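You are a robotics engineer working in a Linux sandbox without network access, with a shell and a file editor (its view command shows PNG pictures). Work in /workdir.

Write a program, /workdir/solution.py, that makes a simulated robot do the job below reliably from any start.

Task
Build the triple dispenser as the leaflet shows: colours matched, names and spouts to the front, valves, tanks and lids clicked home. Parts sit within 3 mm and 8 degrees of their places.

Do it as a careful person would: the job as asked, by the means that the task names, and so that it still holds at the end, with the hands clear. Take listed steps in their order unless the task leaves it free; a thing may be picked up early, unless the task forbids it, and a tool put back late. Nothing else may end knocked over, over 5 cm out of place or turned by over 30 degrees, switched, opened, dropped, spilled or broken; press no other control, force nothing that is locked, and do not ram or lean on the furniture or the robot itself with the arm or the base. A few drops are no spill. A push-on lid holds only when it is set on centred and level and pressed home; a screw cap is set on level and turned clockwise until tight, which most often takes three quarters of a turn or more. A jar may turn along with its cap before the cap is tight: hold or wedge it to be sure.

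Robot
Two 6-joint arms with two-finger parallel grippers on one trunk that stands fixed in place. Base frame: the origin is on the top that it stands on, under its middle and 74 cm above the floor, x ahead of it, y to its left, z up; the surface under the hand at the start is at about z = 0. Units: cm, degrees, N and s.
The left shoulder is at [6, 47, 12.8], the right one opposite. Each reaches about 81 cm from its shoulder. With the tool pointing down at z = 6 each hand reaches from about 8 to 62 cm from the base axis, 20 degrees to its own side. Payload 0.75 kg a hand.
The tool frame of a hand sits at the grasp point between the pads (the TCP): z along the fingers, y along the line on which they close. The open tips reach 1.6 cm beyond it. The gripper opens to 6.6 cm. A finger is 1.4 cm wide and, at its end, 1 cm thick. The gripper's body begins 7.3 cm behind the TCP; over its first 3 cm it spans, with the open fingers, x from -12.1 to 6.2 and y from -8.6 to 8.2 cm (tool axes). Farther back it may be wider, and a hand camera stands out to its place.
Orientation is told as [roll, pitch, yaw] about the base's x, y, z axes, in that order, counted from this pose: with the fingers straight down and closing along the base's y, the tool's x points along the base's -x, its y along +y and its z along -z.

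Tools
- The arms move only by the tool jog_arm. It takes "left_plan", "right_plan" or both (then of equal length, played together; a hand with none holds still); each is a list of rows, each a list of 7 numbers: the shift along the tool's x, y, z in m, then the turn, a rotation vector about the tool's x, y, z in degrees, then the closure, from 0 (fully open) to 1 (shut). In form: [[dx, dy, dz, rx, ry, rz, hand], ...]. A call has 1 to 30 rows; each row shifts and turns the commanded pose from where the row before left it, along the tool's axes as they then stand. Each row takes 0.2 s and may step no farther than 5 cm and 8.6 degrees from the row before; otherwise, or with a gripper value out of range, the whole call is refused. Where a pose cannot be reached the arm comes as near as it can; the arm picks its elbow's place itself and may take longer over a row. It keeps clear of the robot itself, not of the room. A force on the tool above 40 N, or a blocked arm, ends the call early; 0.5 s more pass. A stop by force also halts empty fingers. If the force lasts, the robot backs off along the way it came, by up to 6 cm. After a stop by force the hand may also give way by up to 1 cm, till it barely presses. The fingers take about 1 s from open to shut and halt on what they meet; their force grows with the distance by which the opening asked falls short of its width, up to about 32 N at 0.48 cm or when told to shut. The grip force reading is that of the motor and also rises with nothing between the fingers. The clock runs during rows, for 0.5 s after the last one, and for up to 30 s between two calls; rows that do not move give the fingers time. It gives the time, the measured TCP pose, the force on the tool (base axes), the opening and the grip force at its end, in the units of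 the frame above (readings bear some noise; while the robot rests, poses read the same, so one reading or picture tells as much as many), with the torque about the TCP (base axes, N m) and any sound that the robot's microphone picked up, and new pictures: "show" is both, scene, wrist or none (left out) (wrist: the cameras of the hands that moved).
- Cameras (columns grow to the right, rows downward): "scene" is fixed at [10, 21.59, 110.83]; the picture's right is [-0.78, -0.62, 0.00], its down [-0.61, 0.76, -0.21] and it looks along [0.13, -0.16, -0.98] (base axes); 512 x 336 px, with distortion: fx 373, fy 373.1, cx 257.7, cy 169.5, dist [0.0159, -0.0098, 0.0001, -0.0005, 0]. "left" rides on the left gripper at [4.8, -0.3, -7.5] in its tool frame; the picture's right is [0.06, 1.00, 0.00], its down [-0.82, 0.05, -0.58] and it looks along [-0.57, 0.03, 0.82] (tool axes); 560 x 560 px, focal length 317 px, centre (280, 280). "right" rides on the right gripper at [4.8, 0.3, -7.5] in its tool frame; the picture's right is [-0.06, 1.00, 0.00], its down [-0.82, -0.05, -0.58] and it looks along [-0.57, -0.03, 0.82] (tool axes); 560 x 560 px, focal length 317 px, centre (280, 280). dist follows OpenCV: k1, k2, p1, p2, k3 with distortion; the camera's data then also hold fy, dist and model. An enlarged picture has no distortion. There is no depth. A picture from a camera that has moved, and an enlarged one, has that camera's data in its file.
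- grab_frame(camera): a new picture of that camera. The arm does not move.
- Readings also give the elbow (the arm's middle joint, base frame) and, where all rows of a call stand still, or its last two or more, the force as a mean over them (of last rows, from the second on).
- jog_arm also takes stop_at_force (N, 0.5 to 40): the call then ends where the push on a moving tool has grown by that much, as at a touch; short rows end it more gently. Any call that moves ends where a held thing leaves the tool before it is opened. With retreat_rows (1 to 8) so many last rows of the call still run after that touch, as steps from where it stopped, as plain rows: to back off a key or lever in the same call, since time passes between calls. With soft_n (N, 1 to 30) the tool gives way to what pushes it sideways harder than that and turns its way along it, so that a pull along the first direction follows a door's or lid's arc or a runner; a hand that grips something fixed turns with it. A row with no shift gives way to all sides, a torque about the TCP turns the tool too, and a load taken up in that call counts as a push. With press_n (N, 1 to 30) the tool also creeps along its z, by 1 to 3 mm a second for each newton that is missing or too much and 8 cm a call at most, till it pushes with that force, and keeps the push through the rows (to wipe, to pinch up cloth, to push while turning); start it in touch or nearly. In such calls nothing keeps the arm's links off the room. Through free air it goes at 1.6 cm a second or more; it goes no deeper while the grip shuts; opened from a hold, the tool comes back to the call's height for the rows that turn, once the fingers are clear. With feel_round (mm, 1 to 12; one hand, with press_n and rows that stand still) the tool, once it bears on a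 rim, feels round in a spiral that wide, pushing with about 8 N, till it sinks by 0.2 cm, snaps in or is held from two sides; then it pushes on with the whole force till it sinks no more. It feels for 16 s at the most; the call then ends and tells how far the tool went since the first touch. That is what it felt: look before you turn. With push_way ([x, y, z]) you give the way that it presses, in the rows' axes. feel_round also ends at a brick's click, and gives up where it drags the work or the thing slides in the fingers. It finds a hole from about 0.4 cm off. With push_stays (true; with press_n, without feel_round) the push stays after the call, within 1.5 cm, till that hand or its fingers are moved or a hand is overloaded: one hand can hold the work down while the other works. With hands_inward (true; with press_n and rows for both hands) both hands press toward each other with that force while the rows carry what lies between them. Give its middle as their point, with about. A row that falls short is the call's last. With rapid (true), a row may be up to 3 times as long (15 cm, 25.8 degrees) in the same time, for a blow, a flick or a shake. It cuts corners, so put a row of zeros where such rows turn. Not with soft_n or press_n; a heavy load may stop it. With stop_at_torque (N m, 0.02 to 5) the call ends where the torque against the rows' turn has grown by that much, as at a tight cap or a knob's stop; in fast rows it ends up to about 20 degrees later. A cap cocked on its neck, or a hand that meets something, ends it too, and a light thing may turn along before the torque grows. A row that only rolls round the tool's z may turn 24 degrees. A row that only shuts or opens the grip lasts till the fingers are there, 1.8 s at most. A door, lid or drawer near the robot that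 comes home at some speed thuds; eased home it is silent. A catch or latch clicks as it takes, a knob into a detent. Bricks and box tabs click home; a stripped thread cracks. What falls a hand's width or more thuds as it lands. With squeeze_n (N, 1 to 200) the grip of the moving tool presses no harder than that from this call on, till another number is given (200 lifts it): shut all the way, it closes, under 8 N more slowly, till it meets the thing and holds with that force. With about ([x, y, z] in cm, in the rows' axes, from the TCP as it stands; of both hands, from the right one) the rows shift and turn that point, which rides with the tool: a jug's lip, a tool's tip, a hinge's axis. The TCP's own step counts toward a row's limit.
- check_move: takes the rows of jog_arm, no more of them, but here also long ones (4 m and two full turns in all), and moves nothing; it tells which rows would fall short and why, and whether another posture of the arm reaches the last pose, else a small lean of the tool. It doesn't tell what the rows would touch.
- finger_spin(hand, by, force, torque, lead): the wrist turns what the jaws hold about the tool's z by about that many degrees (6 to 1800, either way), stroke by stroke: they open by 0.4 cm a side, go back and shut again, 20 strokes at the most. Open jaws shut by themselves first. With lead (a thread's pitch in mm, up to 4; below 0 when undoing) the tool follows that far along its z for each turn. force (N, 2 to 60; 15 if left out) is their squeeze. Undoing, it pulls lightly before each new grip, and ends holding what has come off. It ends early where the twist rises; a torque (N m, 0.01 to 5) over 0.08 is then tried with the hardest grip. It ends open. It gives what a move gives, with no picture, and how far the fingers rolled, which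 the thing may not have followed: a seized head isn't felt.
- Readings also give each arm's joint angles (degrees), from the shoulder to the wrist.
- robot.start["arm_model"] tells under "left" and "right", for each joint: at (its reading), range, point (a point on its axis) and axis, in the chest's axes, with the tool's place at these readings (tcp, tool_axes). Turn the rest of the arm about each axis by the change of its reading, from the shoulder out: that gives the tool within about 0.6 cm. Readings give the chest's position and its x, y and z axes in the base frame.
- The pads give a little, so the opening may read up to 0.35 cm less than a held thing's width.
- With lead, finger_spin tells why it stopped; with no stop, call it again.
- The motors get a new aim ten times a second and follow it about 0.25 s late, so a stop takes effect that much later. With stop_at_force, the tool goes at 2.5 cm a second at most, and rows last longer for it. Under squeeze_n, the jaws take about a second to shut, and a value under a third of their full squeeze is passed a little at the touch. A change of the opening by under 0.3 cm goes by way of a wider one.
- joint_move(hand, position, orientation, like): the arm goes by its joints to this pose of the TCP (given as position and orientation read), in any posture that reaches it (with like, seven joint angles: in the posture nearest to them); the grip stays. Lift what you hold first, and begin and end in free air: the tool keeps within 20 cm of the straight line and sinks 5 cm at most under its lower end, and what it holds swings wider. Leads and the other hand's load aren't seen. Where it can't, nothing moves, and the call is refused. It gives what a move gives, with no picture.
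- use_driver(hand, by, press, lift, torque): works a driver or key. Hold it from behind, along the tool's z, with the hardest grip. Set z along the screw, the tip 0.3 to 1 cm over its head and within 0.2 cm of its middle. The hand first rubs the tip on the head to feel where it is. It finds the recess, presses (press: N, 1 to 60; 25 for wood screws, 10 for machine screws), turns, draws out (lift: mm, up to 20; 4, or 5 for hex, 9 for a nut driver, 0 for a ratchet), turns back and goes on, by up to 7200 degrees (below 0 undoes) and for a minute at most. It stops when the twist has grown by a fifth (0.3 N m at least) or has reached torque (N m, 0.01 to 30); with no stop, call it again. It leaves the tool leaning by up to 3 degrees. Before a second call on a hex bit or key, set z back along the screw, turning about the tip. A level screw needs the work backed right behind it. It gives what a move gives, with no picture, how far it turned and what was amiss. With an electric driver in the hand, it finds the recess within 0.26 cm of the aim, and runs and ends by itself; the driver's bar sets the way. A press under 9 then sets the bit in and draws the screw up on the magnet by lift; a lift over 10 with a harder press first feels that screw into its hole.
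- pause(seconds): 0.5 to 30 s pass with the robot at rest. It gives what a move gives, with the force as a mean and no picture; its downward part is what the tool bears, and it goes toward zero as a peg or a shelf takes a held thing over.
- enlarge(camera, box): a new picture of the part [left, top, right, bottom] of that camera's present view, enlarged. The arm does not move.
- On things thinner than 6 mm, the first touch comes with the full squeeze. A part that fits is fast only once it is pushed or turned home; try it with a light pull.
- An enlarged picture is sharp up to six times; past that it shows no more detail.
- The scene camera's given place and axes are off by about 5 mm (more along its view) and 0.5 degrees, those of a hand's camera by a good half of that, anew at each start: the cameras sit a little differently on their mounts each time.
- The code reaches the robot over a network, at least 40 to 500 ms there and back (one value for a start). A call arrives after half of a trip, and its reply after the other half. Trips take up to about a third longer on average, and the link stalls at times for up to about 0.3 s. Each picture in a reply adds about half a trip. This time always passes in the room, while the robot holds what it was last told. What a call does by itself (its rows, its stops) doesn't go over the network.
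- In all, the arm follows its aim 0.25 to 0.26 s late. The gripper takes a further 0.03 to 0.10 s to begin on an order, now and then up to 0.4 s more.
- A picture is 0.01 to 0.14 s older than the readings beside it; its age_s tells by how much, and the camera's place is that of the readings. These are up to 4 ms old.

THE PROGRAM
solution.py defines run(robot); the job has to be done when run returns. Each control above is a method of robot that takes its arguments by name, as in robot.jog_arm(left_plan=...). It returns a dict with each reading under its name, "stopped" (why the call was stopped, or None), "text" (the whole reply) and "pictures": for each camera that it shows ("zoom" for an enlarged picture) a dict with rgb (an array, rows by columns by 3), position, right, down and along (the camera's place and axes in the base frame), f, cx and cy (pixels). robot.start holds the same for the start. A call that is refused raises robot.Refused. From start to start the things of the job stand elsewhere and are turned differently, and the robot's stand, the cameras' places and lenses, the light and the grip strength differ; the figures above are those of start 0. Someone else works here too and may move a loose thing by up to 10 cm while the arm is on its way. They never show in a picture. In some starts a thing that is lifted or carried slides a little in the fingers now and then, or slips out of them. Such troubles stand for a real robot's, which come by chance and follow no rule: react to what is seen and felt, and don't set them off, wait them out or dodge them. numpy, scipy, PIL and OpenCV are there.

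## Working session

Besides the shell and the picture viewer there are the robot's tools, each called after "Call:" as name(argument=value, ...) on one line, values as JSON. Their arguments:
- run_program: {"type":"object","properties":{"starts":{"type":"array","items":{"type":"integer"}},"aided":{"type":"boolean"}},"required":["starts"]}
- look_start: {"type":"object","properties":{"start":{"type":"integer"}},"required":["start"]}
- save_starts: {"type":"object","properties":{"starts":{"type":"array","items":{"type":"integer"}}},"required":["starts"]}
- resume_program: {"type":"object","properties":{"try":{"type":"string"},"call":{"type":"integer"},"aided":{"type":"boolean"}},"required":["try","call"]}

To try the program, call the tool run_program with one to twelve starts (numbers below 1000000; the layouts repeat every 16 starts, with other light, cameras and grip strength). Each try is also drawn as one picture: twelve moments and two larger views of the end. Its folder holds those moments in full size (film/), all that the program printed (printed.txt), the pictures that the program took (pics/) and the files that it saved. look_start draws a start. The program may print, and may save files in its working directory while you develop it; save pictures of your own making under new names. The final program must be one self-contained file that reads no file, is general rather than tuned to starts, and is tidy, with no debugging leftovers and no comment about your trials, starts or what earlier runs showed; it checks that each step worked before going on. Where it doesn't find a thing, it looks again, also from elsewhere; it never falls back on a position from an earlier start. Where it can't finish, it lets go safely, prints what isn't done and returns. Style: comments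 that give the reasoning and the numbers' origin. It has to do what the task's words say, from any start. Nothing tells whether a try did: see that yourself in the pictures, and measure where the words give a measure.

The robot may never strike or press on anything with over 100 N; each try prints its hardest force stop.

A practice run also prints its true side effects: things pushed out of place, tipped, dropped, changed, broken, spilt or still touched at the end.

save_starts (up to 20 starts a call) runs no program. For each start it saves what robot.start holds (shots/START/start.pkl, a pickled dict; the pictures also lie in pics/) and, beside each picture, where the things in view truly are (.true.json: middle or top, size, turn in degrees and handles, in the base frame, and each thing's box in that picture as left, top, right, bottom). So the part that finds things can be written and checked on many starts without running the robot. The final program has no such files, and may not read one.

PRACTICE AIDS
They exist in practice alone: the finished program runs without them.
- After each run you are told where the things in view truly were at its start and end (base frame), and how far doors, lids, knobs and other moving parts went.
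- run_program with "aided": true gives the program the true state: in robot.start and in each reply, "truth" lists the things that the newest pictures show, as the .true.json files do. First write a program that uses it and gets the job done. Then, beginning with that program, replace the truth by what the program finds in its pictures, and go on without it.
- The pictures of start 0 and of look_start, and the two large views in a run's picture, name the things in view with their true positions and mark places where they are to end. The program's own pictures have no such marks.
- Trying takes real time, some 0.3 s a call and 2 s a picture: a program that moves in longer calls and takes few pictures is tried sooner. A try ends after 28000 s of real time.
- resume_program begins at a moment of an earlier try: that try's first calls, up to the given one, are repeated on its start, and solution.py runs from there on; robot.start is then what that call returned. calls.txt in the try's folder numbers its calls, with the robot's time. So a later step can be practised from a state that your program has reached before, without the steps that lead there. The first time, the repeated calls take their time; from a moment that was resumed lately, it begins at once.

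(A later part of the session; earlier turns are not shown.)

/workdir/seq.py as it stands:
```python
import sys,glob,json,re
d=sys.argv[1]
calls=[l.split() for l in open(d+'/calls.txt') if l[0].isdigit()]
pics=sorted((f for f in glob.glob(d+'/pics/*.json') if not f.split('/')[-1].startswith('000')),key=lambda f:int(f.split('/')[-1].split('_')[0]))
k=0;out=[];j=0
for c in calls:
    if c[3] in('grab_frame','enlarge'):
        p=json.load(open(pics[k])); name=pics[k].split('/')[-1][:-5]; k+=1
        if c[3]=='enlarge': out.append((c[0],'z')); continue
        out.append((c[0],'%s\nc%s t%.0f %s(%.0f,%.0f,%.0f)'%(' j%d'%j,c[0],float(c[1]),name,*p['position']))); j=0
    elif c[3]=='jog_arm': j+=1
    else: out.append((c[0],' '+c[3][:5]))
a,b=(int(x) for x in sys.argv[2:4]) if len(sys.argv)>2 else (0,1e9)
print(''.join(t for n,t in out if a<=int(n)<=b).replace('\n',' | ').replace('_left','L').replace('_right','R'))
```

```bash
cd /workdir && cat src/20_models.py; python3 seq.py runs/054_start730009 120 200; echo; python3 seq.py runs/054_start730010 0 260; echo;  python3 seq.py runs/054_start730011 0 330
```

```text
# ---------------------------------------------------------------------------
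# Shapes. Every thing is a list of convex solids, so that its outline in a
# picture is the hull of the projected corners.
# ---------------------------------------------------------------------------

class Solid:
    """A convex solid. `colour` names what sets its outline off from the
    background (None: it only hides other things). A `hole` is an opening in a
    face of that colour. A `pale` solid looks white in places."""

    def __init__(self, corners, colour=None, hole=False, pale=False):
        self.corners, self.colour, self.hole, self.pale = np.asarray(corners, float), colour, hole, pale
        self.planes = np.unique(np.round(ConvexHull(self.corners).equations, 5), axis=0)


def box(xs, ys, zs, radius=0.0):
    """The corners of a box between these bounds, its edges rounded by `radius`."""
    bounds = np.array([xs, ys, zs], float)
    middle, half = bounds.mean(1), np.ptp(bounds, axis=1) / 2
    signs = np.array(list(itertools.product((-1, 1), repeat=3)))
    ways = np.r_[np.eye(3), (1 - np.eye(3)) / 2 ** 0.5] if radius else np.zeros((1, 3))
    return np.concatenate([middle + signs * (half - radius + radius * way) for way in ways])


def lathe(*rings, n=40):
    """The corners of a round body with these (radius, height) rings."""
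    a = np.arange(n) * 2 * np.pi / n
    return np.concatenate([np.c_[r * np.cos(a), r * np.sin(a), np.full(n, z)] for r, z in rings])


def both(half):
    return -half, half


# The dispenser's own axes start on the table under the middle valve socket,
# with x to its back and y to its left. Its sizes come from close pictures.
COLOURS = ("blue", "green", "orange")
PITCH = 8.5        # from column to column
FLOOR = 0.6        # height of the floor of a name plate's slot
DECK = 2.8         # height of the floor of a valve's socket
SLOT_X = -9.2      # the row of slots lies this far before the sockets
SLOT_RIM, SOCKET_RIM = 0.8, 0.6      # the rims' heights


def socket(x, y, z, inner, height, colour):
    """A rim round an opening of these half sizes: 0.3 thick, with a chamfer of 0.12 inside."""
    a, b = inner
    section = (0, 0), (0, height - 0.12), (0.12, height), (0.3, height), (0.3, 0)
    bars = [[(s * (a + out), end, up) for out, up in section for end in both(b + 0.3)] for s in (-1, 1)]
    bars += [[(end, s * (b + out), up) for out, up in section for end in both(a + 0.3)] for s in (-1, 1)]
    return [Solid(np.add(bar, (x, y, z)), colour) for bar in bars]


def base_solids(columns):
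    solids = [Solid(box(both(2.9), both(12.5), (0, DECK - 0.02))), Solid(box((-10.8, 2.9), both(12.5), (0, FLOOR - 0.02))),
              Solid(box((-7.6, -2.9), both(12), (0, FLOOR)), pale=True)]     # the steel drip tray
    for colour, y in columns.items():
        solids += socket(0, y, DECK, (2.35, 2.35), SOCKET_RIM, colour)
        solids += socket(SLOT_X, y, FLOOR, (0.75, 2.75), SLOT_RIM, colour)
    return solids


# A part's axes start in the middle of its underside, its front towards -x.
@functools.cache
def part_solids(kind, colour):
    if kind == "plate":
        return [Solid(box(both(0.7), both(2.7), (0, 2.4), 0.15), colour)]
    if kind == "valve":
        return [Solid(box(both(2.3), both(2.3), (0, 3.6), 0.2), colour),
                Solid(lathe((0.7, 3.6), (0.7, 5.08), (0.58, 5.2), n=20), "white"),
                Solid(box((-2.9, -2.3), both(1.5), (2.0, 3.3))),
                Solid(box((-4.9, -2.3), both(0.35), (0.5, 1.9)))]
    if kind == "seal":
        return [Solid(lathe((1.3, 0), (1.3, 0.9)), "black")]
    if kind == "tank":
        return [Solid(lathe((2.4, 0), (2.4, 8.0)), colour)]
    if kind == "strainer":
        return [Solid(lathe((2.35, 2.89), (2.24, 3.0)), "white"),
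                Solid(lathe((1.89, 3.0), (1.89, 3.01)), "white", hole=True),
                Solid(lathe((2.34, 1.8), (2.34, 2.87))),
                Solid(lathe((1.85, 0), (2.1, 0.8), (2.1, 1.8)))]
    return [Solid(lathe((2.7, 0), (2.7, 2.25), (2.55, 2.4)), colour)]


def finger_solids(opening, margin=0.0):
    """Both fingers in the tool's axes, each a wedge with a bulge at its root.
    A section is (half width, inner face, outer face, z); the wedge's last
    3 cm are exact enough to tell where a hand camera sits."""
    wedge = [(0.515, 0.12, 0.315, 2.06), (1.34, 0.25, 1.5, -1.5)]
    shank = [(1.34, 0.25, 1.5, -1.5), (2.2, 0.35, 2.5, -4.3), (2.1, 0.6, 2.9, -7.0)]
    bulge = [(2.1, 0.3, 2.1, -3.0), (3.0, 0.4, 2.7, -3.9), (3.1, 0.4, 3.0, -4.7), (2.6, 0.5, 3.0, -5.6)]
    solids = []
    for sections, colour in ((wedge, "black"), (shank, None), (bulge, None)):
        corners = np.array([(s * (x + margin), opening / 2 + y, z + margin)
                            for x, inner, outer, z in sections
                            for y in (inner - margin, outer + margin) for s in (-1, 1)])
        solids += [Solid(corners * (1, side, 1), colour) for side in (-1, 1)]
    return solids


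def leaflet_solids():
    """An A3 sheet folded like a tent, with its axes in the middle of its lower edge."""
    return [Solid([(x, y, z) for x, z in ((0, 0), (15.2, 26.3), (16, 0)) for y in both(21)], pale=True)]


def robot_solids():
    """The camera pole and the arms' feet."""
    solids = [Solid(lathe((6, 0), (6, 4), (3.5, 8), (3.5, 50), n=12))]
    for y in both(47):
        solids += [Solid(lathe(*rings, n=12) + (6, y, 0)) for rings in (((11.5, 0), (11.5, 1.5)), ((8, 0), (7, 18)))]
    return solids


class Thing:
    """A part or a piece of the surroundings, and where it is."""

    def __init__(self, kind, colour, pose, solids=None):
        self.kind, self.colour, self.pose = kind, colour, pose
        self.solids = solids or part_solids(kind, colour)
        self.corners = np.concatenate([solid.corners for solid in self.solids])
        self.front_known = kind not in ("plate", "valve")
        self.evidence = 0.0                       # how surely it was seen
        self.failures = collections.Counter()     # of each (hand, tilt) that it was taken with
        self.relays = 0
        self.suspect = False                      # it may have fallen over, and has to be examined
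        self.fallen = False                       # it does not stand upright on the table
        self.resting = True                       # it lies on nothing but the table
        self.column = None                        # where it is fitted

    def __str__(self):
        return f"{self.colour} {self.kind}" if self.colour in COLOURS else self.kind

    def middle(self):
        corners = self.solids[0].corners
        return apply(self.pose, (corners.min(0) + corners.max(0)) / 2)

    def standing(self):
        return not (self.fallen or self.suspect)

    def lowest(self, pose):
        return apply(pose, self.corners)[:, 2].min()

    def shift_to(self, pose):
        """Takes on a better pose. Unless it has fallen, it stays upright and with its front the way that it was known."""
        step = {"plate": 180, "valve": 90}.get(self.kind)
        change = (heading(pose) - heading(self.pose) + step / 2) % step - step / 2 if step else 0
        self.pose = pose if self.fallen else shift(*pose[:3, 3]) @ turn(z=heading(self.pose) + change)
 j7 | c127 t211 153R(17,-22,14) j2 | c130 t223 157R(9,4,13) j11 | c142 t247 171L(9,3,19) j1 | c144 t249 173L(8,4,14) j7 | c152 t258 181L(9,4,14) j2 | c155 t266 185L(22,28,15) j2 | c158 t273 188L(22,29,14)z check check check check check check check check check check check check check check check check check check j17 | c195 t301 227L(26,34,19) j1 | c197 t304 229L(26,34,14)

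 j2 | c3 t6 004L(21,11,33) j1 | c5 t11 006L(27,-1,27) j1 | c7 t14 009L(23,3,27) j1 | c9 t18 011L(31,8,23) j1 | c11 t23 014L(24,-2,23) j1 | c13 t26 016L(14,10,35)zzzz j1 | c19 t33 023L(25,10,35) j1 | c21 t38 026L(30,10,30) j1 | c23 t43 028L(36,41,33) j1 | c25 t46 031L(28,41,38) j1 | c27 t50 033L(15,34,38) j2 | c30 t59 037R(25,-9,28) j1 | c32 t62 040R(30,-8,24) j1 | c34 t67 042R(22,2,23) j1 | c36 t70 045R(12,-10,35) j1 | c38 t75 047R(24,-10,35)z j1 | c41 t80 051R(29,-10,31) j1 | c43 t86 054R(37,-39,33) j1 | c45 t89 056R(28,-39,37) j1 | c47 t93 059R(16,-33,38) j1 | c49 t100 062R(55,-42,15)z j1 | c52 t107 066R(20,-8,19) j1 | c54 t110 068R(20,-7,14) j7 | c62 t120 078R(20,-7,14) j1 | c64 t127 081R(27,-3,15)z j10 | c76 t142 095R(26,-3,15) j1 | c78 t149 097R(14,-14,17) j0 | c79 t149 098R(14,-14,17) j1 | c81 t155 101R(53,-16,17) j1 | c83 t159 103R(52,-16,13) j6 | c90 t168 111R(52,-16,13) j1 | c92 t173 114R(26,4,15) pause j4 | c98 t184 121R(49,-17,11) j12 | c111 t206 136R(54,-28,16) j1 | c113 t208 138R(54,-28,12) j9 | c123 t221 149R(55,-28,12) j1 | c125 t227 151R(26,-7,12)z j11 | c138 t244 166R(26,-6,13) j1 | c140 t249 168R(14,-6,17) j0 | c141 t250 169R(14,-6,17) j1 | c143 t255 171R(49,-18,17) j1 | c145 t258 174R(49,-18,12) j3 | c149 t265 178R(40,-17,29)z j1 | c152 t270 181R(48,-13,17) j1 | c154 t273 184R(48,-13,12) j7 | c162 t283 192R(48,-13,13) j1 | c164 t288 195R(19,10,13)z j12 | c178 t306 210R(20,10,13) j1 | c180 t313 212R(14,3,17) j0 | c181 t313 213R(14,3,17) j3 | c185 t325 218L(15,33,19) j1 | c187 t329 220L(15,33,14) j8 | c196 t340 230L(15,33,14) j1 | c198 t344 232L(31,7,16) j2 | c201 t348 235L(32,8,16)z j14 | c217 t370 252L(17,13,18) j1 | c219 t373 254L(17,12,13) j9 | c229 t386 265L(16,12,13) j1 | c231 t390 267L(30,-1,15)z j12 | c245 t418 282R(18,13,13) j1 | c247 t421 285R(19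,13,9) j7 | c255 t432 293R(19,13,10) j1 | c257 t439 295R(26,-7,12) j2 | c260 t447 299R(26,-7,12)

 j2 | c3 t6 004L(21,10,33) j1 | c5 t10 006L(32,10,32) j1 | c7 t14 009L(29,11,30) j1 | c9 t17 011L(32,14,26) j1 | c11 t22 014L(29,10,25) j1 | c13 t25 016L(13,22,36)z j1 | c16 t29 020L(24,21,36)z j1 | c19 t34 024L(29,21,31) j1 | c21 t39 026L(35,39,34) j1 | c23 t42 029L(27,39,38)z j1 | c26 t48 033L(14,34,38) j2 | c29 t58 037R(22,-2,23) j1 | c31 t63 040R(30,-4,21) j1 | c33 t66 042R(30,-8,26) j1 | c35 t70 045R(13,-1,36)z j1 | c38 t75 048R(24,-7,36) j1 | c40 t79 051R(29,-3,31)z j1 | c43 t86 055R(35,-39,34) j1 | c45 t89 057R(27,-39,38) j1 | c47 t93 060R(15,-34,38) j1 | c49 t98 063R(12,-28,17)z j1 | c52 t104 067R(24,-16,19) j1 | c54 t107 069R(24,-16,14) j7 | c62 t117 078R(24,-16,14) j1 | c64 t124 081R(27,-3,14)z j10 | c76 t139 095R(27,-3,15) j1 | c78 t144 097R(16,-5,16) j0 | c79 t144 098R(16,-5,16) j1 | c81 t148 101R(46,-27,18) j1 | c83 t151 103R(46,-26,13) j7 | c91 t161 112R(46,-26,13) j1 | c93 t166 115R(26,3,12)z j3 | c98 t172 120R(27,3,13)z j10 | c110 t188 134R(26,3,14) j1 | c112 t192 136R(15,3,16) j0 | c113 t193 137R(15,3,16) j1 | c115 t200 140R(10,-19,15) j1 | c117 t203 142R(10,-18,9) j7 | c125 t213 151R(10,-18,9) j2 | c128 t221 154R(27,9,9)z j3 | c133 t226 160R(27,9,10)z j3 | c138 t232 165R(27,9,10)z j4 | c144 t241 172R(27,9,10)z j4 | c150 t248 179R(27,9,10)z j3 | c155 t256 184R(27,9,10)z pause j4 | c162 t269 192R(18,-33,9) j10 | c173 t287 204R(17,-28,19) j1 | c175 t289 206R(17,-28,14) j7 | c183 t299 215R(17,-28,14) j1 | c185 t303 217R(13,-14,13) j10 | c196 t324 229L(13,-3,18) j1 | c198 t326 232L(13,-4,14) j7 | c206 t336 240L(12,-4,14) j1 | c208 t341 242L(27,24,15)z j14 | c224 t361 259L(26,23,15) j1 | c226 t366 262L(15,25,17) j0 | c227 t366 263L(15,25,17) j1 | c229 t370 265L(28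,39,19) j1 | c231 t374 267L(29,39,14) j7 | c239 t383 275L(28,39,14) j1 | c241 t388 278L(32,2,17)z j12 | c255 t410 293L(30,27,19) j1 | c257 t413 295L(30,27,14) j7 | c265 t423 303L(31,28,14) j1 | c267 t427 305L(32,11,17) j2 | c270 t430 308L(32,10,17)z j14 | c286 t454 325L(27,46,19) j1 | c288 t457 328L(27,46,14) j7 | c296 t467 336L(27,46,14) j2 | c299 t476 339L(42,19,17)z j13 | c314 t500 355L(48,15,16) j1 | c316 t505 357L(49,22,19) j1 | c318 t507 359L(49,20,13) j7 | c326 t518 368L(49,20,14) j1 | c328 t521 370L(32,22,21)
```

```bash
cd /workdir && cat montage.py | head -20; ls runs/054_start730010/pics | grep -E '^(11[0-9]|12[0-3])_.*png'; ls runs/054_start730011/pics | grep -E '^(15[0-9]|16[0-9]|17[0-9]|18[0-9])_.*png' | tr '\n' ' '; ls runs/054_start730009/pics | grep -E '^(18[0-9]|19[0-9]|2[01][0-9]|22[0-7])_.*png' | tr '\n' ' '; sed -n 90,100p runs/054_start730010/calls.txt; cat dev/full.py
```

```text
import sys, cv2, numpy as np
def montage(files, cols, out, scale=1.0, labels=None):
    ims=[cv2.imread(f) if isinstance(f,str) else f for f in files]
    ims=[cv2.resize(i,None,fx=scale,fy=scale,interpolation=cv2.INTER_AREA if scale<1 else cv2.INTER_CUBIC) for i in ims]
    h=max(i.shape[0] for i in ims); w=max(i.shape[1] for i in ims)
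    rows=(len(ims)+cols-1)//cols
    M=np.zeros((rows*h,cols*w,3),np.uint8)
    for k,i in enumerate(ims):
        r,c=divmod(k,cols); M[r*h:r*h+i.shape[0],c*w:c*w+i.shape[1]]=i
        lab=labels[k] if labels else (files[k].split('/')[-1] if isinstance(files[k],str) else str(k))
        cv2.putText(M,lab,(c*w+3,r*h+14),0,0.5,(0,255,255),1)
    cv2.imwrite(out,M)
if __name__=='__main__':
    montage(sys.argv[4:],int(sys.argv[2]),sys.argv[1],float(sys.argv[3]))
111_right.png
114_right.png
121_right.png
151_right.png 154_right.png 157_zoom.png 160_right.png 162_zoom.png 165_right.png 169_zoom.png 172_right.png 175_zoom.png 179_right.png 181_zoom.png 184_right.png 186_zoom.png 181_left.png 185_left.png 188_left.png 192_zoom.png 227_left.png 90 168.4 s grab_frame
91 172.6 s jog_arm
92 172.8 s grab_frame
93 174.6 s jog_arm
94 175.9 s jog_arm
95 177.2 s jog_arm
96 178.9 s pause
97 183.8 s jog_arm
98 183.9 s grab_frame
99 185.7 s jog_arm
100 187.0 s jog_arm


# ---- development logging ----
import time, traceback
np.set_printoptions(precision=2, suppress=True, linewidth=190, floatmode='fixed')
DETAIL=open('detail.txt','w')
import builtins
def log(*a): builtins.print(*a,file=DETAIL,flush=True)
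class S: clock=0; n=0; ctx=None; quiet=0; calls=0; reply={}; truth=[]; note=[]
def bgr(view): return np.clip(view.image[:,:,::-1]*160,0,255).astype(np.uint8).copy()
def overlay(view,fit):
    im=bgr(view)
    for s in fit.solids:
        Q=apply(fit.pose,s.corners)
        if Q[:,2].min()>.3 and s.colour: cv2.polylines(im,[(cv2.convexHull(view.pixels(Q).astype(np.float32))*16).astype(np.int32)],True,(0,0,255),1,cv2.LINE_AA,4)
    for t,ok in zip(fit.targets,fit.on_edge): cv2.circle(im,tuple(int(round(a)) for a in t),1,(0,255,255) if ok else (255,0,255),-1)
    return im
def wrapm(cls,name):
    def deco(f):
        old=getattr(cls,name); setattr(cls,name,lambda self,*a,**k: f(old,self,*a,**k))
    return deco
FITS=[]
@wrapm(Fit,'__init__')
def _(old,self,*a,**k): old(self,*a,**k); FITS.append(self); del FITS[:-40]
def show(tag,f):
    S.n+=1; cv2.imwrite('o%03d.jpg'%S.n,overlay(f.view,f),[1,80]); log('      fit',S.n,tag,'c%d'%S.calls,f.seen,'%.2f'%f.support,f.change,np.sqrt(np.diag(f.cov))[:3])
T0=time.time(); CAP=62
class Proxy:
    def __init__(s,r): s.r=r; s.start=r.start; s.Refused=r.Refused
    def __getattr__(s,n):
        def call(**k):
            if time.time()-T0>CAP*60: raise TimeoutError('cap')
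            r=getattr(s.r,n)(**k); S.calls+=1; S.truth=r.get('truth') or S.truth
            if 'clock' in r: S.clock=r['clock']; S.reply=r
            if r.get('heard'): log('   HEARD',r['heard'],'c%d'%S.calls); S.note.append(r['heard'])
            if n=='jog_arm' and (r['stopped'] or 'out of reach' in r['text']): log('   TEXT c%d'%S.calls,r['stopped'],re.findall('out of reach.*',r['text']))
            return r
        return call
@wrapm(Arm,'approach')
def _(old,self,goal,point,*a):
    S.ctx=goal,point; log('  approach',a,'from',-self.error(goal,point)); old(self,goal,point,*a)
@wrapm(Arm,'lower')
def _(old,self,goal,point,*a):
    S.ctx=goal,point; log('  lower',np.round(a,2),'from',-self.error(goal,point),'drag %.1f'%self.drag); r=old(self,goal,point,*a)
    if not r: log('  blocked')
    return r
@wrapm(Arm,'nudge')
def _(old,self,step):
    old(self,step); F=S.reply.get(self.side+'_mean force') or [0]
    log('    c%d'%(S.calls),-self.error(*S.ctx),'F',np.round(F,1),'step',step[:5])
@wrapm(Arm,'press')
def _(old,self,p,d,most):
    log('  press',most); r=old(self,p,d,most); log('  pressed',r)
    if 'stuck' in d.__code__.co_freevars: S.note.append('wedge%d'%r)
    return r
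@wrapm(Arm,'tap')
def _(old,self,goal,p,d,depths):
    log('  tap'); S.tap=1; S.ctx=goal,p; old(self,goal,p,d,depths); S.tap=0
@wrapm(Arm,'send')
def _(old,self,rows,**k):
    old(self,rows,**k)
    if getattr(S,'tap',0) and len(rows)>4: log('    push c%d'%S.calls,-self.error(*S.ctx)); S.note.append('.')
@wrapm(Hands,'seated')
def _(old,self,eye,part):
    r=old(self,eye,part)
    show('seated %s %.2f'%(part.kind,r),FITS[-1])
    if r>.7 and not (SEATS[part.kind].clicks and r<2): S.lines[-1]+=' seat=%.1f'%r
    return r
@wrapm(View,'coverage')
def _(old,self,*a): r=old(self,*a); log('      coverage %.2f'%r); return r
@wrapm(Bench,'calibrate')
def _(old,self,*a): r=old(self,*a); show('base %s'%r,FITS[-1]); return r
@wrapm(Hands,'measure')
def _(old,self,eye,part,d):
    try: old(self,eye,part,d)
    finally: show('table',FITS[-1])
@wrapm(Hands,'measure_held')
def _(old,self,eye,*a,**k):
    p=self.held.pose; del FITS[:]; r=old(self,eye,*a,**k); FITS and show('held',FITS[0])
    if len(FITS)>1: show('sought',max(FITS[1:],key=lambda f:f.hits*f.support)); S.note.append('sought')
    log('      held moved',untwist(inv(pinch(self.held.kind))@self.held.pose@inv(p)@pinch(self.held.kind)),'w',eye.arm.opening,r); return r
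@wrapm(Hands,'sight')
def _(old,self,eye,*a):
    if not a: S.note.append('try')
    old(self,eye,*a)
@wrapm(Job,'look_round')
def _(old,self):
    old(self); print('base',self.calibration.state[:4],'n',len(self.loose),'least',round(self.loose[-1].evidence),'fronts?',sum(not p.front_known for p in self.loose),'t',S.clock)
    log('white',[e.white for e in self.eyes.values()],'leaflet',[t.pose[:2,3] for t in self.surroundings[1:]])
    for p in self.sightings: log(p,p.pose[:3,3],round(heading(p.pose)),round(p.evidence),p.front_known,p in self.loose)
@wrapm(Hands,'press_top')
def _(old,self,part,d): log(' = press_top',part,'c%d'%S.calls); S.note.append('TOP'+part.kind[0]); return old(self,part,d)
@wrapm(Hands,'press_below')
def _(old,self,part): log(' = press_below',part,'c%d'%S.calls); S.note.append('PINCH'+part.kind[0]); old(self,part)
@wrapm(Hands,'reach_over')
def _(old,self,*a): r=old(self,*a); log('  over',r[0].side,r[1],r[0].q); return r
@wrapm(Job,'secure')
def _(old,self):
    S.note=[]; u=self.unheard; old(self)
    if S.note: S.lines[-1]+=' | '+' '.join(S.note)+(' OWED' if self.doubts else '')+(' UNHEARD' if u!=self.unheard else ''); log('SECURED',S.lines[-1])
@wrapm(Hands,'shove')
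def _(old,self,part,move):
    log('\n== shove',part,part.middle(),move.side,move.tilt,(move.goal-part.pose)[:3,3],'c%d'%S.calls); S.lines.append('SHOVE'); old(self,part,move)
S.lines=[]
def near_truth(part,p):
    c=[t for t in S.truth if part.kind in t['name']]
    t=min(c,key=lambda t:norm(np.subtract(t['centre'],p)),default=None)
    return t and (t['centre'],t.get('tilt'))
SHOTS=[]
@wrapm(Shot,'__init__')
def _(old,self,*a): old(self,*a); SHOTS.append(self)
@wrapm(Bench,'examine')
def _(old,self,part,near):
    del SHOTS[:]; log(' = examine',part,near,'c%d'%S.calls); r=old(self,part,near)
    mid=apply(part.pose,(0,0,part.corners[:,2].max()/2)); tilt=angle_between(part.pose[:3,2],(0,0,1))
    log('   examined',r,len(SHOTS),'middle',mid,'tilt %.0f'%tilt,'resting',part.resting,'fallen',part.fallen,'front',part.front_known,'truth',near_truth(part,mid))
    S.lines.append('X%.0f%s'%(tilt,'' if part.resting else '^') if r else 'X-')
    ims=[]
    for sh in SHOTS:
        im=bgr(sh.view)
        for s in part.solids:
            Q=apply(inv(sh.camera)@part.pose,s.corners)
            cv2.polylines(im,[(cv2.convexHull(sh.view.pixels(Q).astype(np.float32))*16).astype(np.int32)],True,(0,0,255),1,cv2.LINE_AA,4)
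        ims.append(cv2.resize(im,(380,380),interpolation=cv2.INTER_AREA))
    if ims: pickle.dump((part.kind,part.colour,near,near_truth(part,mid),[(cv2.imencode('.jpg',(sh.view.image*100).clip(0,255).astype(np.uint8),[1,97])[1],sh.view.f,sh.view.centre,sh.camera,[((s.corners,s.colour,s.hole,s.pale),p) for s,p in sh.others]) for sh in SHOTS]),open('x%04d.pkl'%S.calls,'wb'))
    if ims: cv2.imwrite('x%04d.jpg'%S.calls,np.hstack(ims),[1,80])
    return r
_fp=find_pose
def find_pose(*a):
    r=_fp(*a); log('      find_pose score %.2f resting %s lead %.1f'%(r[0],r[1],r[3])); return r
@wrapm(Job,'carry')
def _(old,self,part,move,column=None):
    S.note=[]; t0=S.clock; log('\n==',part,part.pose[:2,3],move.side,'tilt',move.tilt,'cost %.1f'%move.cost,'->',column or move.goal[:2,3],'t%.0f c%d'%(S.clock,S.calls),inverse(move.goal@move.grasp,move.side))
    try: old(self,part,move,column)
    except Trouble as e: log('TROUBLE',e,S.note); S.lines.append('!%s c%d %s'%(part.kind[:3],S.calls,' '.join(n for n in S.note if n not in ('try','sought')))); raise
    n=S.note.count('try')
    line='%s %s%d%s %s'%((part.colour[0]+'.' if part.kind not in PLAIN else '')+part.kind[:3],move.side[0],move.tilt,' x%d'%n if n>1 else '' if column else ' relay',' '.join(n for n in S.note if n not in ('try','sought')))
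    S.lines.append(line.strip()); log('DONE',line)
import pickle,sys,types
sys.modules['sol']=types.ModuleType('sol')
for _c in (Job,Ear,Arm,Eye,View,Thing,Solid,Calibration): _c.__module__='sol'; setattr(sys.modules['sol'],_c.__name__,_c)
class Pk(pickle.Pickler):
    def persistent_id(s,o): return 'robot' if isinstance(o,Proxy) else 'img' if isinstance(o,np.ndarray) and o.ndim==3 and o.shape[0]>300 else None
class Un(pickle.Unpickler):
    def persistent_load(s,k): return s.robot if k=='robot' else np.ones((560,560,3),np.float32)
@wrapm(Job,'advance')
def _(old,self,kind):
    if len(self.open_columns(kind))==3:
        with open('state_%s.pkl'%kind,'wb') as f: Pk(f).dump((self,S.calls))
        log('SNAPSHOT',kind,S.calls)
    old(self,kind)
import builtins
def print(*a,**k):
    t=' '.join(map(str,a))
    if t.startswith(('Trying again','Going on','Trying another')): log('PRINT',t); S.lines+=[] if 'held thing' in t or 'stopped in row' in t else ['<%s>'%t.split(': ',1)[1][:40].replace('the ','')]
    else: builtins.print(t,**k)
def run(robot):
    resumed=robot.start.get('clock')!=0
    if resumed:
        u=Un(open(open('/workdir/resume.txt').read().strip(),'rb')); u.robot=Proxy(robot); job,S.calls=u.load(); job.look_round=lambda:None
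    else: job=Job(Proxy(robot))
    try:
        try: job.build()
        except (Trouble, robot.Refused) as trouble: print(f"Giving up: {trouble}.")
        job.finish()
    except Exception as e:
        log(traceback.format_exc()); print('CRASH',repr(e)[:200])
    log('LINES','; '.join(S.lines)); print('; '.join(l for l in S.lines if not re.fullmatch(r'[a-z.]+ [lr]-?\d+( x2| relay)?( snap)?( \| TOP.[ .]*snap \.)?',l))); print('owed',job.clicks_owed(),'cpu %.0f'%time.process_time())
```

```bash
cd /workdir && A=runs/054_start730010/pics; B=runs/054_start730011/pics; C=runs/054_start730009/pics; python3 montage.py v/m.png 4 0.62 $A/111_right.png $A/114_right.png $C/188_left.png $C/192_zoom.png $B/151_right.png $B/154_right.png $B/157_zoom.png $B/162_zoom.png $B/169_zoom.png $B/175_zoom.png $B/181_zoom.png $B/186_zoom.png
```

```text
(no output)
```

View /workdir/v/m.png

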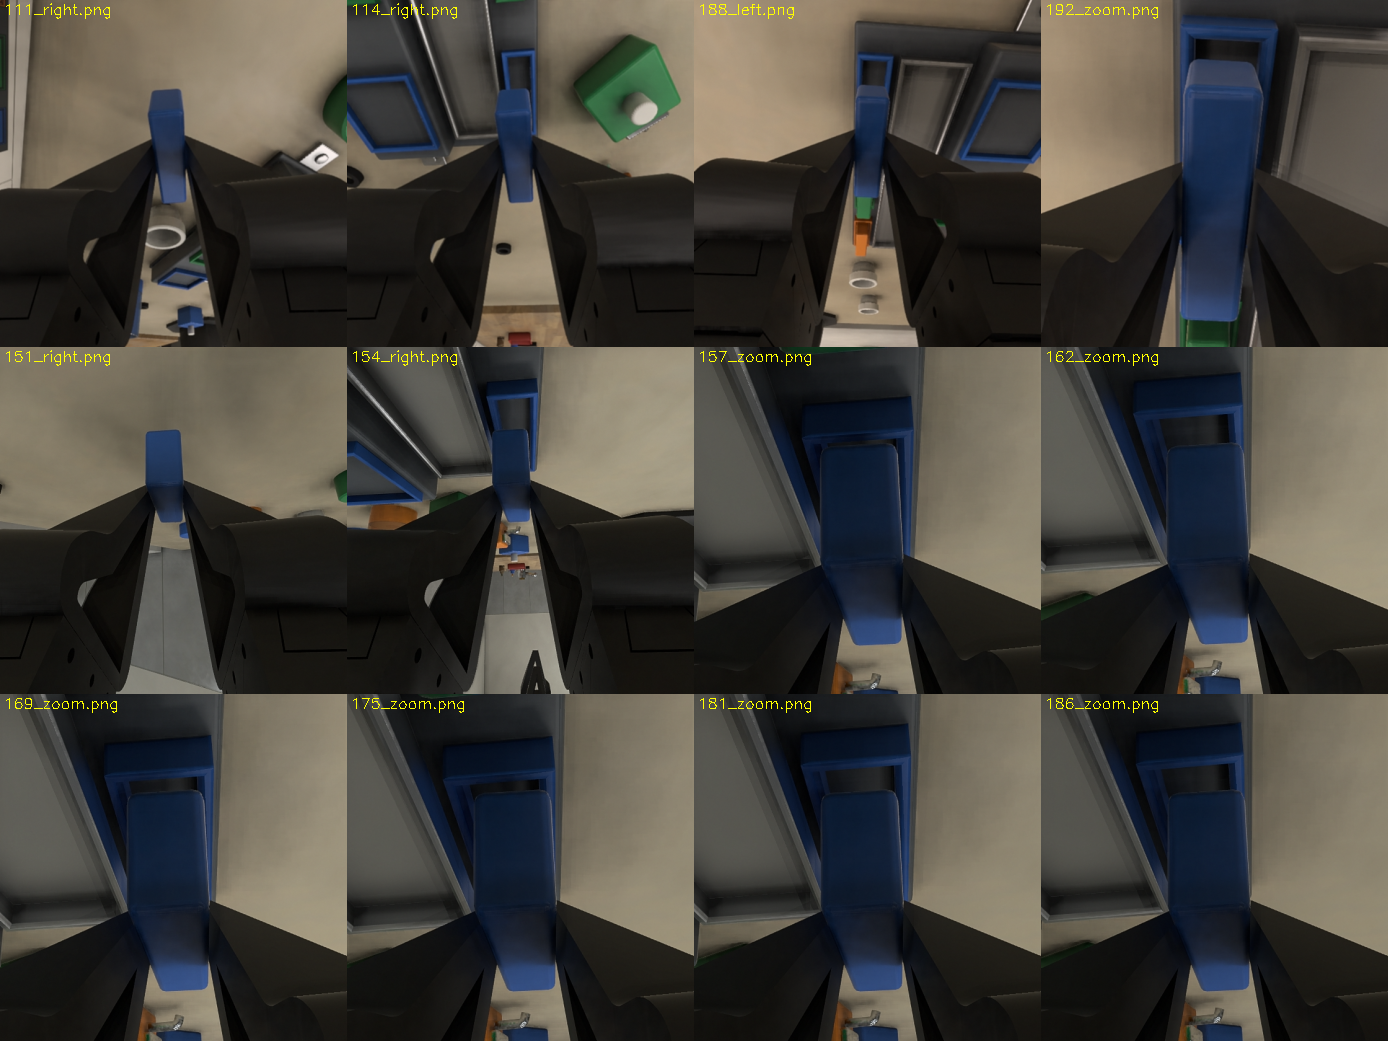

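```bash
cd /workdir && cat mk.sh build.py; cat > dev/plates.py <<'E'
STEPS=("plate",)
E
./mk.sh dev/plates.py; tail -3 solution.py
```

```text
#!/bin/bash
# mk.sh [dev files]: dev build + offline smoke check
cd /workdir; cat dev/full.py "$@" > dev/x.py; python3 build.py dev/x.py || exit 1
mkdir -p /tmp/mock; cd /tmp/mock; python3 - <<'P'
import pickle,runpy,glob
st=pickle.load(open(sorted(glob.glob('/workdir/shots/*/start.pkl'))[0],'rb'))
class R:
    start=st
    class Refused(Exception): pass
    def __getattr__(s,n): return lambda **k: dict(st,stopped=None,text='')
runpy.run_path('/workdir/solution.py')['run'](R())
P
import glob,sys
# usage: build.py [dev script] : src/*.py (without 9x files when a dev script is given) -> solution.py
files=sorted(glob.glob('/workdir/src/*.py'))
if len(sys.argv)>1: files=[f for f in files if not f.split('/')[-1].startswith('99')]+sys.argv[1:]
open('/workdir/solution.py','w').write(''.join(open(f).read() for f in files))
compile(open('/workdir/solution.py').read(),'solution.py','exec')
CRASH KeyError('zoom')

owed 0 cpu 9
        log(traceback.format_exc()); print('CRASH',repr(e)[:200])
    log('LINES','; '.join(S.lines)); print('; '.join(l for l in S.lines if not re.fullmatch(r'[a-z.]+ [lr]-?\d+( x2| relay)?( snap)?( \| TOP.[ .]*snap \.)?',l))); print('owed',job.clicks_owed(),'cpu %.0f'%time.process_time())
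STEPS=("plate",)
```

Call:
run_program(starts=[730009,730010,730011])

```text
start 730009: the program ran to its end; ended at 291 s after 173 calls; force stops 0; side effects: none; picture: runs/056_start730009/film.png
truly, at the start (base frame, cm): name plate middle [12.8, -19.1, 1.2], turned 150.0 degrees; rubber seal middle [25.1, 43.2, 0.5], turned -89.0 degrees; strainer middle [23.0, -6.3, 1.5], turned 94.0 degrees; name plate middle [14.9, 11.2, 1.2], turned 158.0 degrees; rubber seal middle [37.8, 20.8, 0.5], turned -171.0 degrees; strainer middle [25.0, -24.3, 1.5], turned 62.0 degrees; name plate middle [51.0, -26.4, 1.2], turned 9.0 degrees; rubber seal middle [53.1, 44.7, 0.5], turned -74.0 degrees; strainer middle [42.0, 10.0, 1.5], turned -102.0 degrees; dosing valve middle [28.5, 54.3, 2.6], turned 157.0 degrees; dispenser tank middle [52.1, 38.6, 4.0], turned -4.0 degrees; tank lid middle [41.5, -30.6, 1.2], turned -176.0 degrees; dosing valve middle [17.6, 36.0, 2.6], turned -80.0 degrees; dispenser tank middle [40.4, 49.9, 4.0], turned -109.0 degrees; tank lid middle [41.0, -4.8, 1.2], turned -107.0 degrees; dosing valve middle [28.2, 36.2, 2.6], turned -57.0 degrees
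truly, at the end (base frame, cm): name plate middle [22.3, 23.5, 1.8], turned -90.0 degrees; rubber seal middle [25.1, 43.2, 0.5], turned -89.0 degrees; strainer middle [23.0, -6.3, 1.5], turned 94.0 degrees; name plate middle [22.3, 15.0, 1.8], turned -90.0 degrees; rubber seal middle [37.8, 20.8, 0.5], turned -171.0 degrees; strainer middle [25.0, -24.3, 1.5], turned 62.0 degrees; name plate middle [22.3, 6.5, 1.8], turned -90.0 degrees; rubber seal middle [53.1, 44.7, 0.5], turned -74.0 degrees; strainer middle [42.0, 10.0, 1.5], turned -102.0 degrees; dosing valve middle [28.5, 54.3, 2.6], turned 157.0 degrees; dispenser tank middle [52.1, 38.6, 4.0], turned -4.0 degrees; tank lid middle [41.5, -30.6, 1.2], turned -176.0 degrees; dosing valve middle [17.6, 36.0, 2.6], turned -80.0 degrees; dispenser tank middle [40.4, 49.9, 4.0], turned -109.0 degrees; tank lid middle [41.0, -4.8, 1.2], turned -107.0 degrees; dosing valve middle [28.2, 36.2, 2.6], turned -57.0 degrees
base [31.53 14.92 -0.09 -0.25] n 18 least 17 fronts? 0 t 84.7
The dispenser is built.

owed 0 cpu 46

start 730010: the program ran to its end; ended at 270 s after 157 calls; force stops 0; side effects: none; picture: runs/056_start730010/film.png
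truly, at the start (base frame, cm): name plate middle [49.9, -11.7, 1.2], turned -57.0 degrees; rubber seal middle [51.3, -1.4, 0.5], turned -23.0 degrees; strainer middle [44.2, -0.2, 1.5], turned -130.0 degrees; name plate middle [62.6, -30.4, 1.2], turned 174.0 degrees; rubber seal middle [31.7, 33.7, 0.5], turned 176.0 degrees; strainer middle [14.1, -8.3, 1.5], turned 142.0 degrees; name plate middle [23.1, -4.1, 1.2], turned 67.0 degrees; rubber seal middle [46.4, 16.1, 0.5], turned -177.0 degrees; strainer middle [35.9, -50.2, 1.5], turned 23.0 degrees; dosing valve middle [18.3, 32.6, 2.6], turned -102.0 degrees; dispenser tank middle [39.8, 21.3, 4.0], turned -84.0 degrees; tank lid middle [49.9, -30.2, 1.2], turned -53.0 degrees; dosing valve middle [19.4, 9.3, 2.6], turned -139.0 degrees; dispenser tank middle [46.4, 29.1, 4.0], turned -79.0 degrees; tank lid middle [38.3, -19.0, 1.2], turned 133.0 degrees; dosing valve middle [18.1, 19.2, 2.6], turned 17.0 degrees
truly, at the end (base frame, cm): name plate middle [27.3, 8.5, 1.8], turned -90.0 degrees; rubber seal middle [51.3, -1.4, 0.5], turned -23.0 degrees; strainer middle [44.2, -0.2, 1.5], turned -130.0 degrees; name plate middle [27.3, 0.0, 1.8], turned -90.0 degrees; rubber seal middle [31.7, 33.7, 0.5], turned 176.0 degrees; strainer middle [14.1, -8.3, 1.5], turned 142.0 degrees; name plate middle [27.3, -8.5, 1.8], turned -90.0 degrees; rubber seal middle [46.4, 16.1, 0.5], turned -177.0 degrees; strainer middle [35.9, -50.2, 1.5], turned 23.0 degrees; dosing valve middle [18.3, 32.6, 2.6], turned -102.0 degrees; dispenser tank middle [39.8, 21.3, 4.0], turned -84.0 degrees; tank lid middle [49.9, -30.2, 1.2], turned -53.0 degrees; dosing valve middle [19.4, 9.3, 2.6], turned -139.0 degrees;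 dispenser tank middle [46.4, 29.1, 4.0], turned -79.0 degrees; tank lid middle [38.3, -19.0, 1.2], turned 133.0 degrees; dosing valve middle [18.1, 19.2, 2.6], turned 17.0 degrees
base [36.32 -0.48  0.05 -0.60] n 18 least 14 fronts? 1 t 90.5
The dispenser is built.
o.pla r0 wedge1; b.pla r-8 wedge1 seat=inf
owed 0 cpu 43

start 730011: the program ran to its end; ended at 294 s after 171 calls; force stops 0; side effects: none; picture: runs/056_start730011/film.png
truly, at the start (base frame, cm): name plate middle [17.8, -23.3, 1.2], turned 150.0 degrees; rubber seal middle [53.9, 3.9, 0.5], turned -169.0 degrees; strainer middle [49.8, -16.3, 1.5], turned -50.0 degrees; name plate middle [53.0, -25.2, 1.2], turned -170.0 degrees; rubber seal middle [50.7, 56.0, 0.5], turned -76.0 degrees; strainer middle [16.0, 2.0, 1.5], turned 50.0 degrees; name plate middle [24.6, -20.6, 1.2], turned 104.0 degrees; rubber seal middle [52.5, 17.2, 0.5], turned 21.0 degrees; strainer middle [46.5, 0.8, 1.5], turned 20.0 degrees; dosing valve middle [30.9, 50.6, 2.6], turned 137.0 degrees; dispenser tank middle [54.5, 39.5, 4.0], turned -112.0 degrees; tank lid middle [44.1, -35.7, 1.2], turned -118.0 degrees; dosing valve middle [33.2, 29.0, 2.6], turned -62.0 degrees; dispenser tank middle [46.5, 50.1, 4.0], turned -101.0 degrees; tank lid middle [36.1, -11.5, 1.2], turned 175.0 degrees; dosing valve middle [31.6, 39.4, 2.6], turned -82.0 degrees
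truly, at the end (base frame, cm): name plate middle [27.3, 18.5, 1.8], turned -90.0 degrees; rubber seal middle [53.9, 3.9, 0.5], turned -169.0 degrees; strainer middle [49.8, -16.3, 1.5], turned -50.0 degrees; name plate middle [27.3, 10.0, 1.8], turned -90.0 degrees; rubber seal middle [50.7, 56.0, 0.5], turned -76.0 degrees; strainer middle [16.0, 2.0, 1.5], turned 50.0 degrees; name plate middle [27.3, 1.5, 1.8], turned -90.0 degrees; rubber seal middle [52.5, 17.2, 0.5], turned 21.0 degrees; strainer middle [46.5, 0.8, 1.5], turned 20.0 degrees; dosing valve middle [30.9, 50.6, 2.6], turned 137.0 degrees; dispenser tank middle [54.5, 39.5, 4.0], turned -112.0 degrees; tank lid middle [44.1, -35.7, 1.2], turned -118.0 degrees; dosing valve middle [33.2, 29.0, 2.6], turned -62.0 degrees; dispenser tank middle [46.5, 50.1, 4.0], turned -101.0 degrees; tank lid middle [36.1, -11.5, 1.2], turned 175.0 degrees; dosing valve middle [31.6, 39.4, 2.6], turned -82.0 degrees
base [36.68  9.74 -0.09 -0.49] n 18 least 5 fronts? 1 t 90.6
The dispenser is built.
o.pla r0 wedge1; b.pla r-40 x5 wedge1
owed 0 cpu 66
```

```bash
cd /workdir && awk '/== blue plate/{f=1} f' runs/056_start730011/detail.txt | cut -c1-150 | sed -n '1,200p' | awk '/== (green|orange)/{exit} 1' | tail -n +16
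```

```text
  approach (1.8,) from [ 0.18 -0.29  2.48 -1.09 -0.21 -0.08]
    c128 [-0.08 -0.29  1.06 -1.81  0.58  0.24] F [0.40 1.80 1.90] step [-0.01  0.49  1.64  1.32 -1.49]
      fit 40 base True c129 191 0.94 [ 0.00 -0.00  0.02  0.01 -0.04  0.09] [0.01 0.02 0.04]
      fit 41 held c129 104 0.55 [ 0.00 -0.05  0.02 -0.21 -0.05  0.00] [0.01 0.04 0.02]
      fit 42 sought c129 104 0.57 [-0.00 -0.44  0.49 -0.27  0.01  0.03] [0.02 0.05 0.03]
      held moved [ 0.02 -0.00 -0.05  0.03  0.21 -0.03] w 1.32 True
      fit 43 base True c132 220 0.96 [-0.01 -0.01 -0.01 -0.02  0.19  0.04] [0.01 0.02 0.03]
      fit 44 held c132 57 0.75 [-0.00  0.02 -0.00  0.07 -0.01 -0.03] [0.01 0.04 0.02]
      held moved [-0.01  0.00  0.02  0.02 -0.07  0.02] w 1.32 True
  approach (1.8,) from [-0.03 -0.20  3.38 -0.44  0.18 -0.03]
    c133 [-0.23 -0.40  2.02 -1.08  0.48  0.25] F [0.60 0.90 1.60] step [-0.07  0.68  1.23  0.60 -1.20]
    c134 [-0.09 -0.38  1.38 -0.88  0.31 -0.23] F [0.90 1.20 1.80] step [-0.00  0.22  0.97  0.40 -1.47]
      fit 45 base True c135 198 0.92 [-0.00  0.01  0.00 -0.00 -0.01  0.09] [0.01 0.02 0.04]
      fit 46 held c135 103 0.54 [ 0.00 -0.02  0.01 -0.17 -0.05 -0.08] [0.01 0.03 0.02]
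      fit 47 sought c135 105 0.56 [ 0.00  0.18  0.04  6.49 -0.16 -0.12] [0.02 0.05 0.02]
      held moved [ 0.01 -0.00 -0.02  0.09  0.17  0.03] w 1.32 True
      fit 48 base True c138 221 0.95 [-0.02 -0.03  0.02 -0.09  0.23  0.12] [0.01 0.02 0.02]
      fit 49 held c138 56 0.77 [ 0.00  0.01 -0.00 -0.02 -0.04  0.02] [0.01 0.04 0.02]
      held moved [-0.01  0.00  0.01  0.02  0.02 -0.04] w 1.32 True
  approach (1.8,) from [ 0.12 -0.16  3.28 -0.26 -0.17 -0.29]
    c139 [-0.14 -0.29  1.89 -1.32  0.60 -0.12] F [0.90 1.70 1.60] step [-0.01  0.63  1.46  0.88 -0.89]
      fit 50 base True c140 222 0.93 [ 0.01  0.00 -0.00 -0.01 -0.04  0.07] [0.01 0.02 0.04]
      fit 51 held c140 107 0.57 [ 0.00 -0.02  0.00 -0.08 -0.08 -0.07] [0.01 0.03 0.02]
      fit 52 sought c140 107 0.57 [ 0.01 -0.25  0.02 -7.02 -0.27 -0.09] [0.02 0.05 0.02]
      held moved [ 0.01 -0.00 -0.01  0.11  0.08 -0.00] w 1.32 True
      fit 53 base True c143 254 0.96 [-0.02 -0.00 -0.02  0.01  0.16  0.06] [0.01 0.02 0.02]
      fit 54 held c143 53 0.79 [ 0.00  0.02 -0.01  0.07  0.00  0.00] [0.01 0.04 0.02]
      held moved [-0.01 -0.00  0.02 -0.01 -0.07  0.00] w 1.32 True
  approach (1.8,) from [-0.03 -0.39  3.81 -0.04  0.08 -0.04]
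    c144 [-0.18 -0.56  2.44 -0.58  0.28  0.07] F [1.00 1.40 2.00] step [ 0.10  0.58  1.35  0.93 -1.43]
    c145 [-0.18 -0.57  1.20 -0.43  0.51 -0.46] F [0.90 1.50 1.40] step [-0.00  0.63  1.08  0.95 -1.87]
      fit 55 base True c146 193 0.89 [-0.00 -0.02  0.02 -0.01 -0.04  0.02] [0.01 0.02 0.04]
      fit 56 held c146 99 0.60 [-0.00 -0.03  0.01 -0.05  0.02 -0.02] [0.01 0.04 0.02]
      fit 57 sought c146 99 0.60 [ 0.00 -0.42  0.47 -0.05  0.04 -0.02] [0.02 0.05 0.03]
      held moved [ 0.02 -0.00 -0.03 -0.01  0.05  0.03] w 1.32 True
      fit 58 base True c149 243 0.94 [-0.03 -0.02 -0.00 -0.09  0.22  0.11] [0.01 0.02 0.02]
      fit 59 held c149 52 0.79 [-0.00  0.03 -0.01  0.04 -0.01 -0.01] [0.01 0.04 0.02]
      held moved [-0.02  0.00  0.02  0.01 -0.04 -0.00] w 1.32 True
  approach (1.8,) from [-0.10 -0.15  3.78  0.44 -0.20 -0.18]
    c150 [-0.31 -0.59  2.03 -1.15  0.59  0.11] F [0.10 0.30 1.40] step [-0.22  0.58  2.32  0.28 -0.93]
    c151 [ 0.09 -0.24  1.54 -0.22 -0.20 -0.40] F [-1.30 -2.10  1.00] step [-0.00  0.24  0.28  0.63 -1.93]
      fit 60 base True c152 232 0.91 [-0.01 -0.01  0.01 -0.02 -0.08 -0.01] [0.01 0.02 0.04]
      fit 61 held c152 143 0.77 [-0.01 -0.05  0.02 -0.30  0.21 -0.07] [0.01 0.02 0.01]
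      held moved [ 0.02  0.00 -0.04 -0.12  0.30  0.19] w 1.32 True
  lower [0.70 0.37 0.60] from [ 0.09 -0.39  1.54 -0.25 -0.00 -0.60] drag 1.4
    c153 [-0.00 -0.24  1.25 -0.38  0.31 -0.52] F [-3.00 -7.00  0.40] step [ 0.00  0.40  0.10  1.01 -0.86]
    c154 [ 0.07  0.17  1.46  0.89  0.04 -0.40] F [0.70 1.30 1.60] step [ 0.00  0.40  0.10  0.59 -0.72]
    c155 [ 0.03  0.10  0.98  0.55 -0.21  0.25] F [0.20 1.10 1.60] step [0.00 0.23 0.12 0.00 0.05]
    c156 [-0.02  0.04  0.68  0.35 -0.19  0.26] F [-1.70 -2.30  1.50] step [ 0.00  0.18  0.09 -0.02 -0.05]
  lower [0.08 0.40] from [ 0.12  0.04  0.68  0.35 -0.19  0.26] drag 1.4
    c157 [0.08 0.09 0.64 0.48 0.10 0.23] F [-1.90 -3.50  4.10] step [ 0.00  0.29  0.24  0.26 -0.48]
    c158 [0.07 0.09 0.63 0.38 0.11 0.22] F [-4.20 -6.40  1.40] step [-0.00 -0.26 -0.21 -0.24  0.43]
  blocked
  press 12
    c159 [-0.00  0.11  0.58  0.49  0.18  0.30] F [0.90 3.50 3.70] step [-0.00  0.26  0.19 -0.03  0.09]
    c160 [-0.03  0.10  0.49  0.49  0.18  0.30] F [1.80 7.80 2.80] step [-0.00  0.26  0.19 -0.03  0.09]
    c161 [-0.06  0.10  0.33  0.49  0.10  0.15] F [ 3.40 12.90  4.00] step [-0.00  0.26  0.19 -0.03  0.09]
  pressed True
  lower [0.08 0.40] from [-0.06  0.10  0.33  0.49  0.10  0.15] drag 1.4
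    c162 [-0.06  0.10  0.30  0.50  0.10  0.05] F [ 2.30 10.50  4.30] step [ 0.00  0.19  0.14  0.17 -0.30]
    c163 [-0.08  0.12  0.26  0.40  0.11  0.05] F [-1.00  4.00  2.80] step [-0.00 -0.17 -0.12 -0.15  0.26]
  blocked
DONE b.pla r-40 x5 wedge1
      fit 62 base True c166 150 0.95 [-0.01 -0.03  0.01 -0.05  0.09  0.12] [0.02 0.03 0.03]
      coverage 0.99
      fit 63 seated plate -0.17 c166 16 1.00 [ 0.01  0.01 -0.05 -0.63 -0.99 -0.47] [0.07 0.10 0.10]
      fit 64 base True c169 282 0.96 [-0.06 -0.00 -0.06  0.14  0.17 -0.05] [0.03 0.01 0.02]
      coverage 0.89
      fit 65 seated plate -0.23 c169 27 0.93 [-0.00  0.00  0.03  0.42  0.09  0.06] [0.09 0.07 0.10]
LINES o.pla r0 wedge1; g.pla r-16 x2; b.pla r-40 x5 wedge1
```

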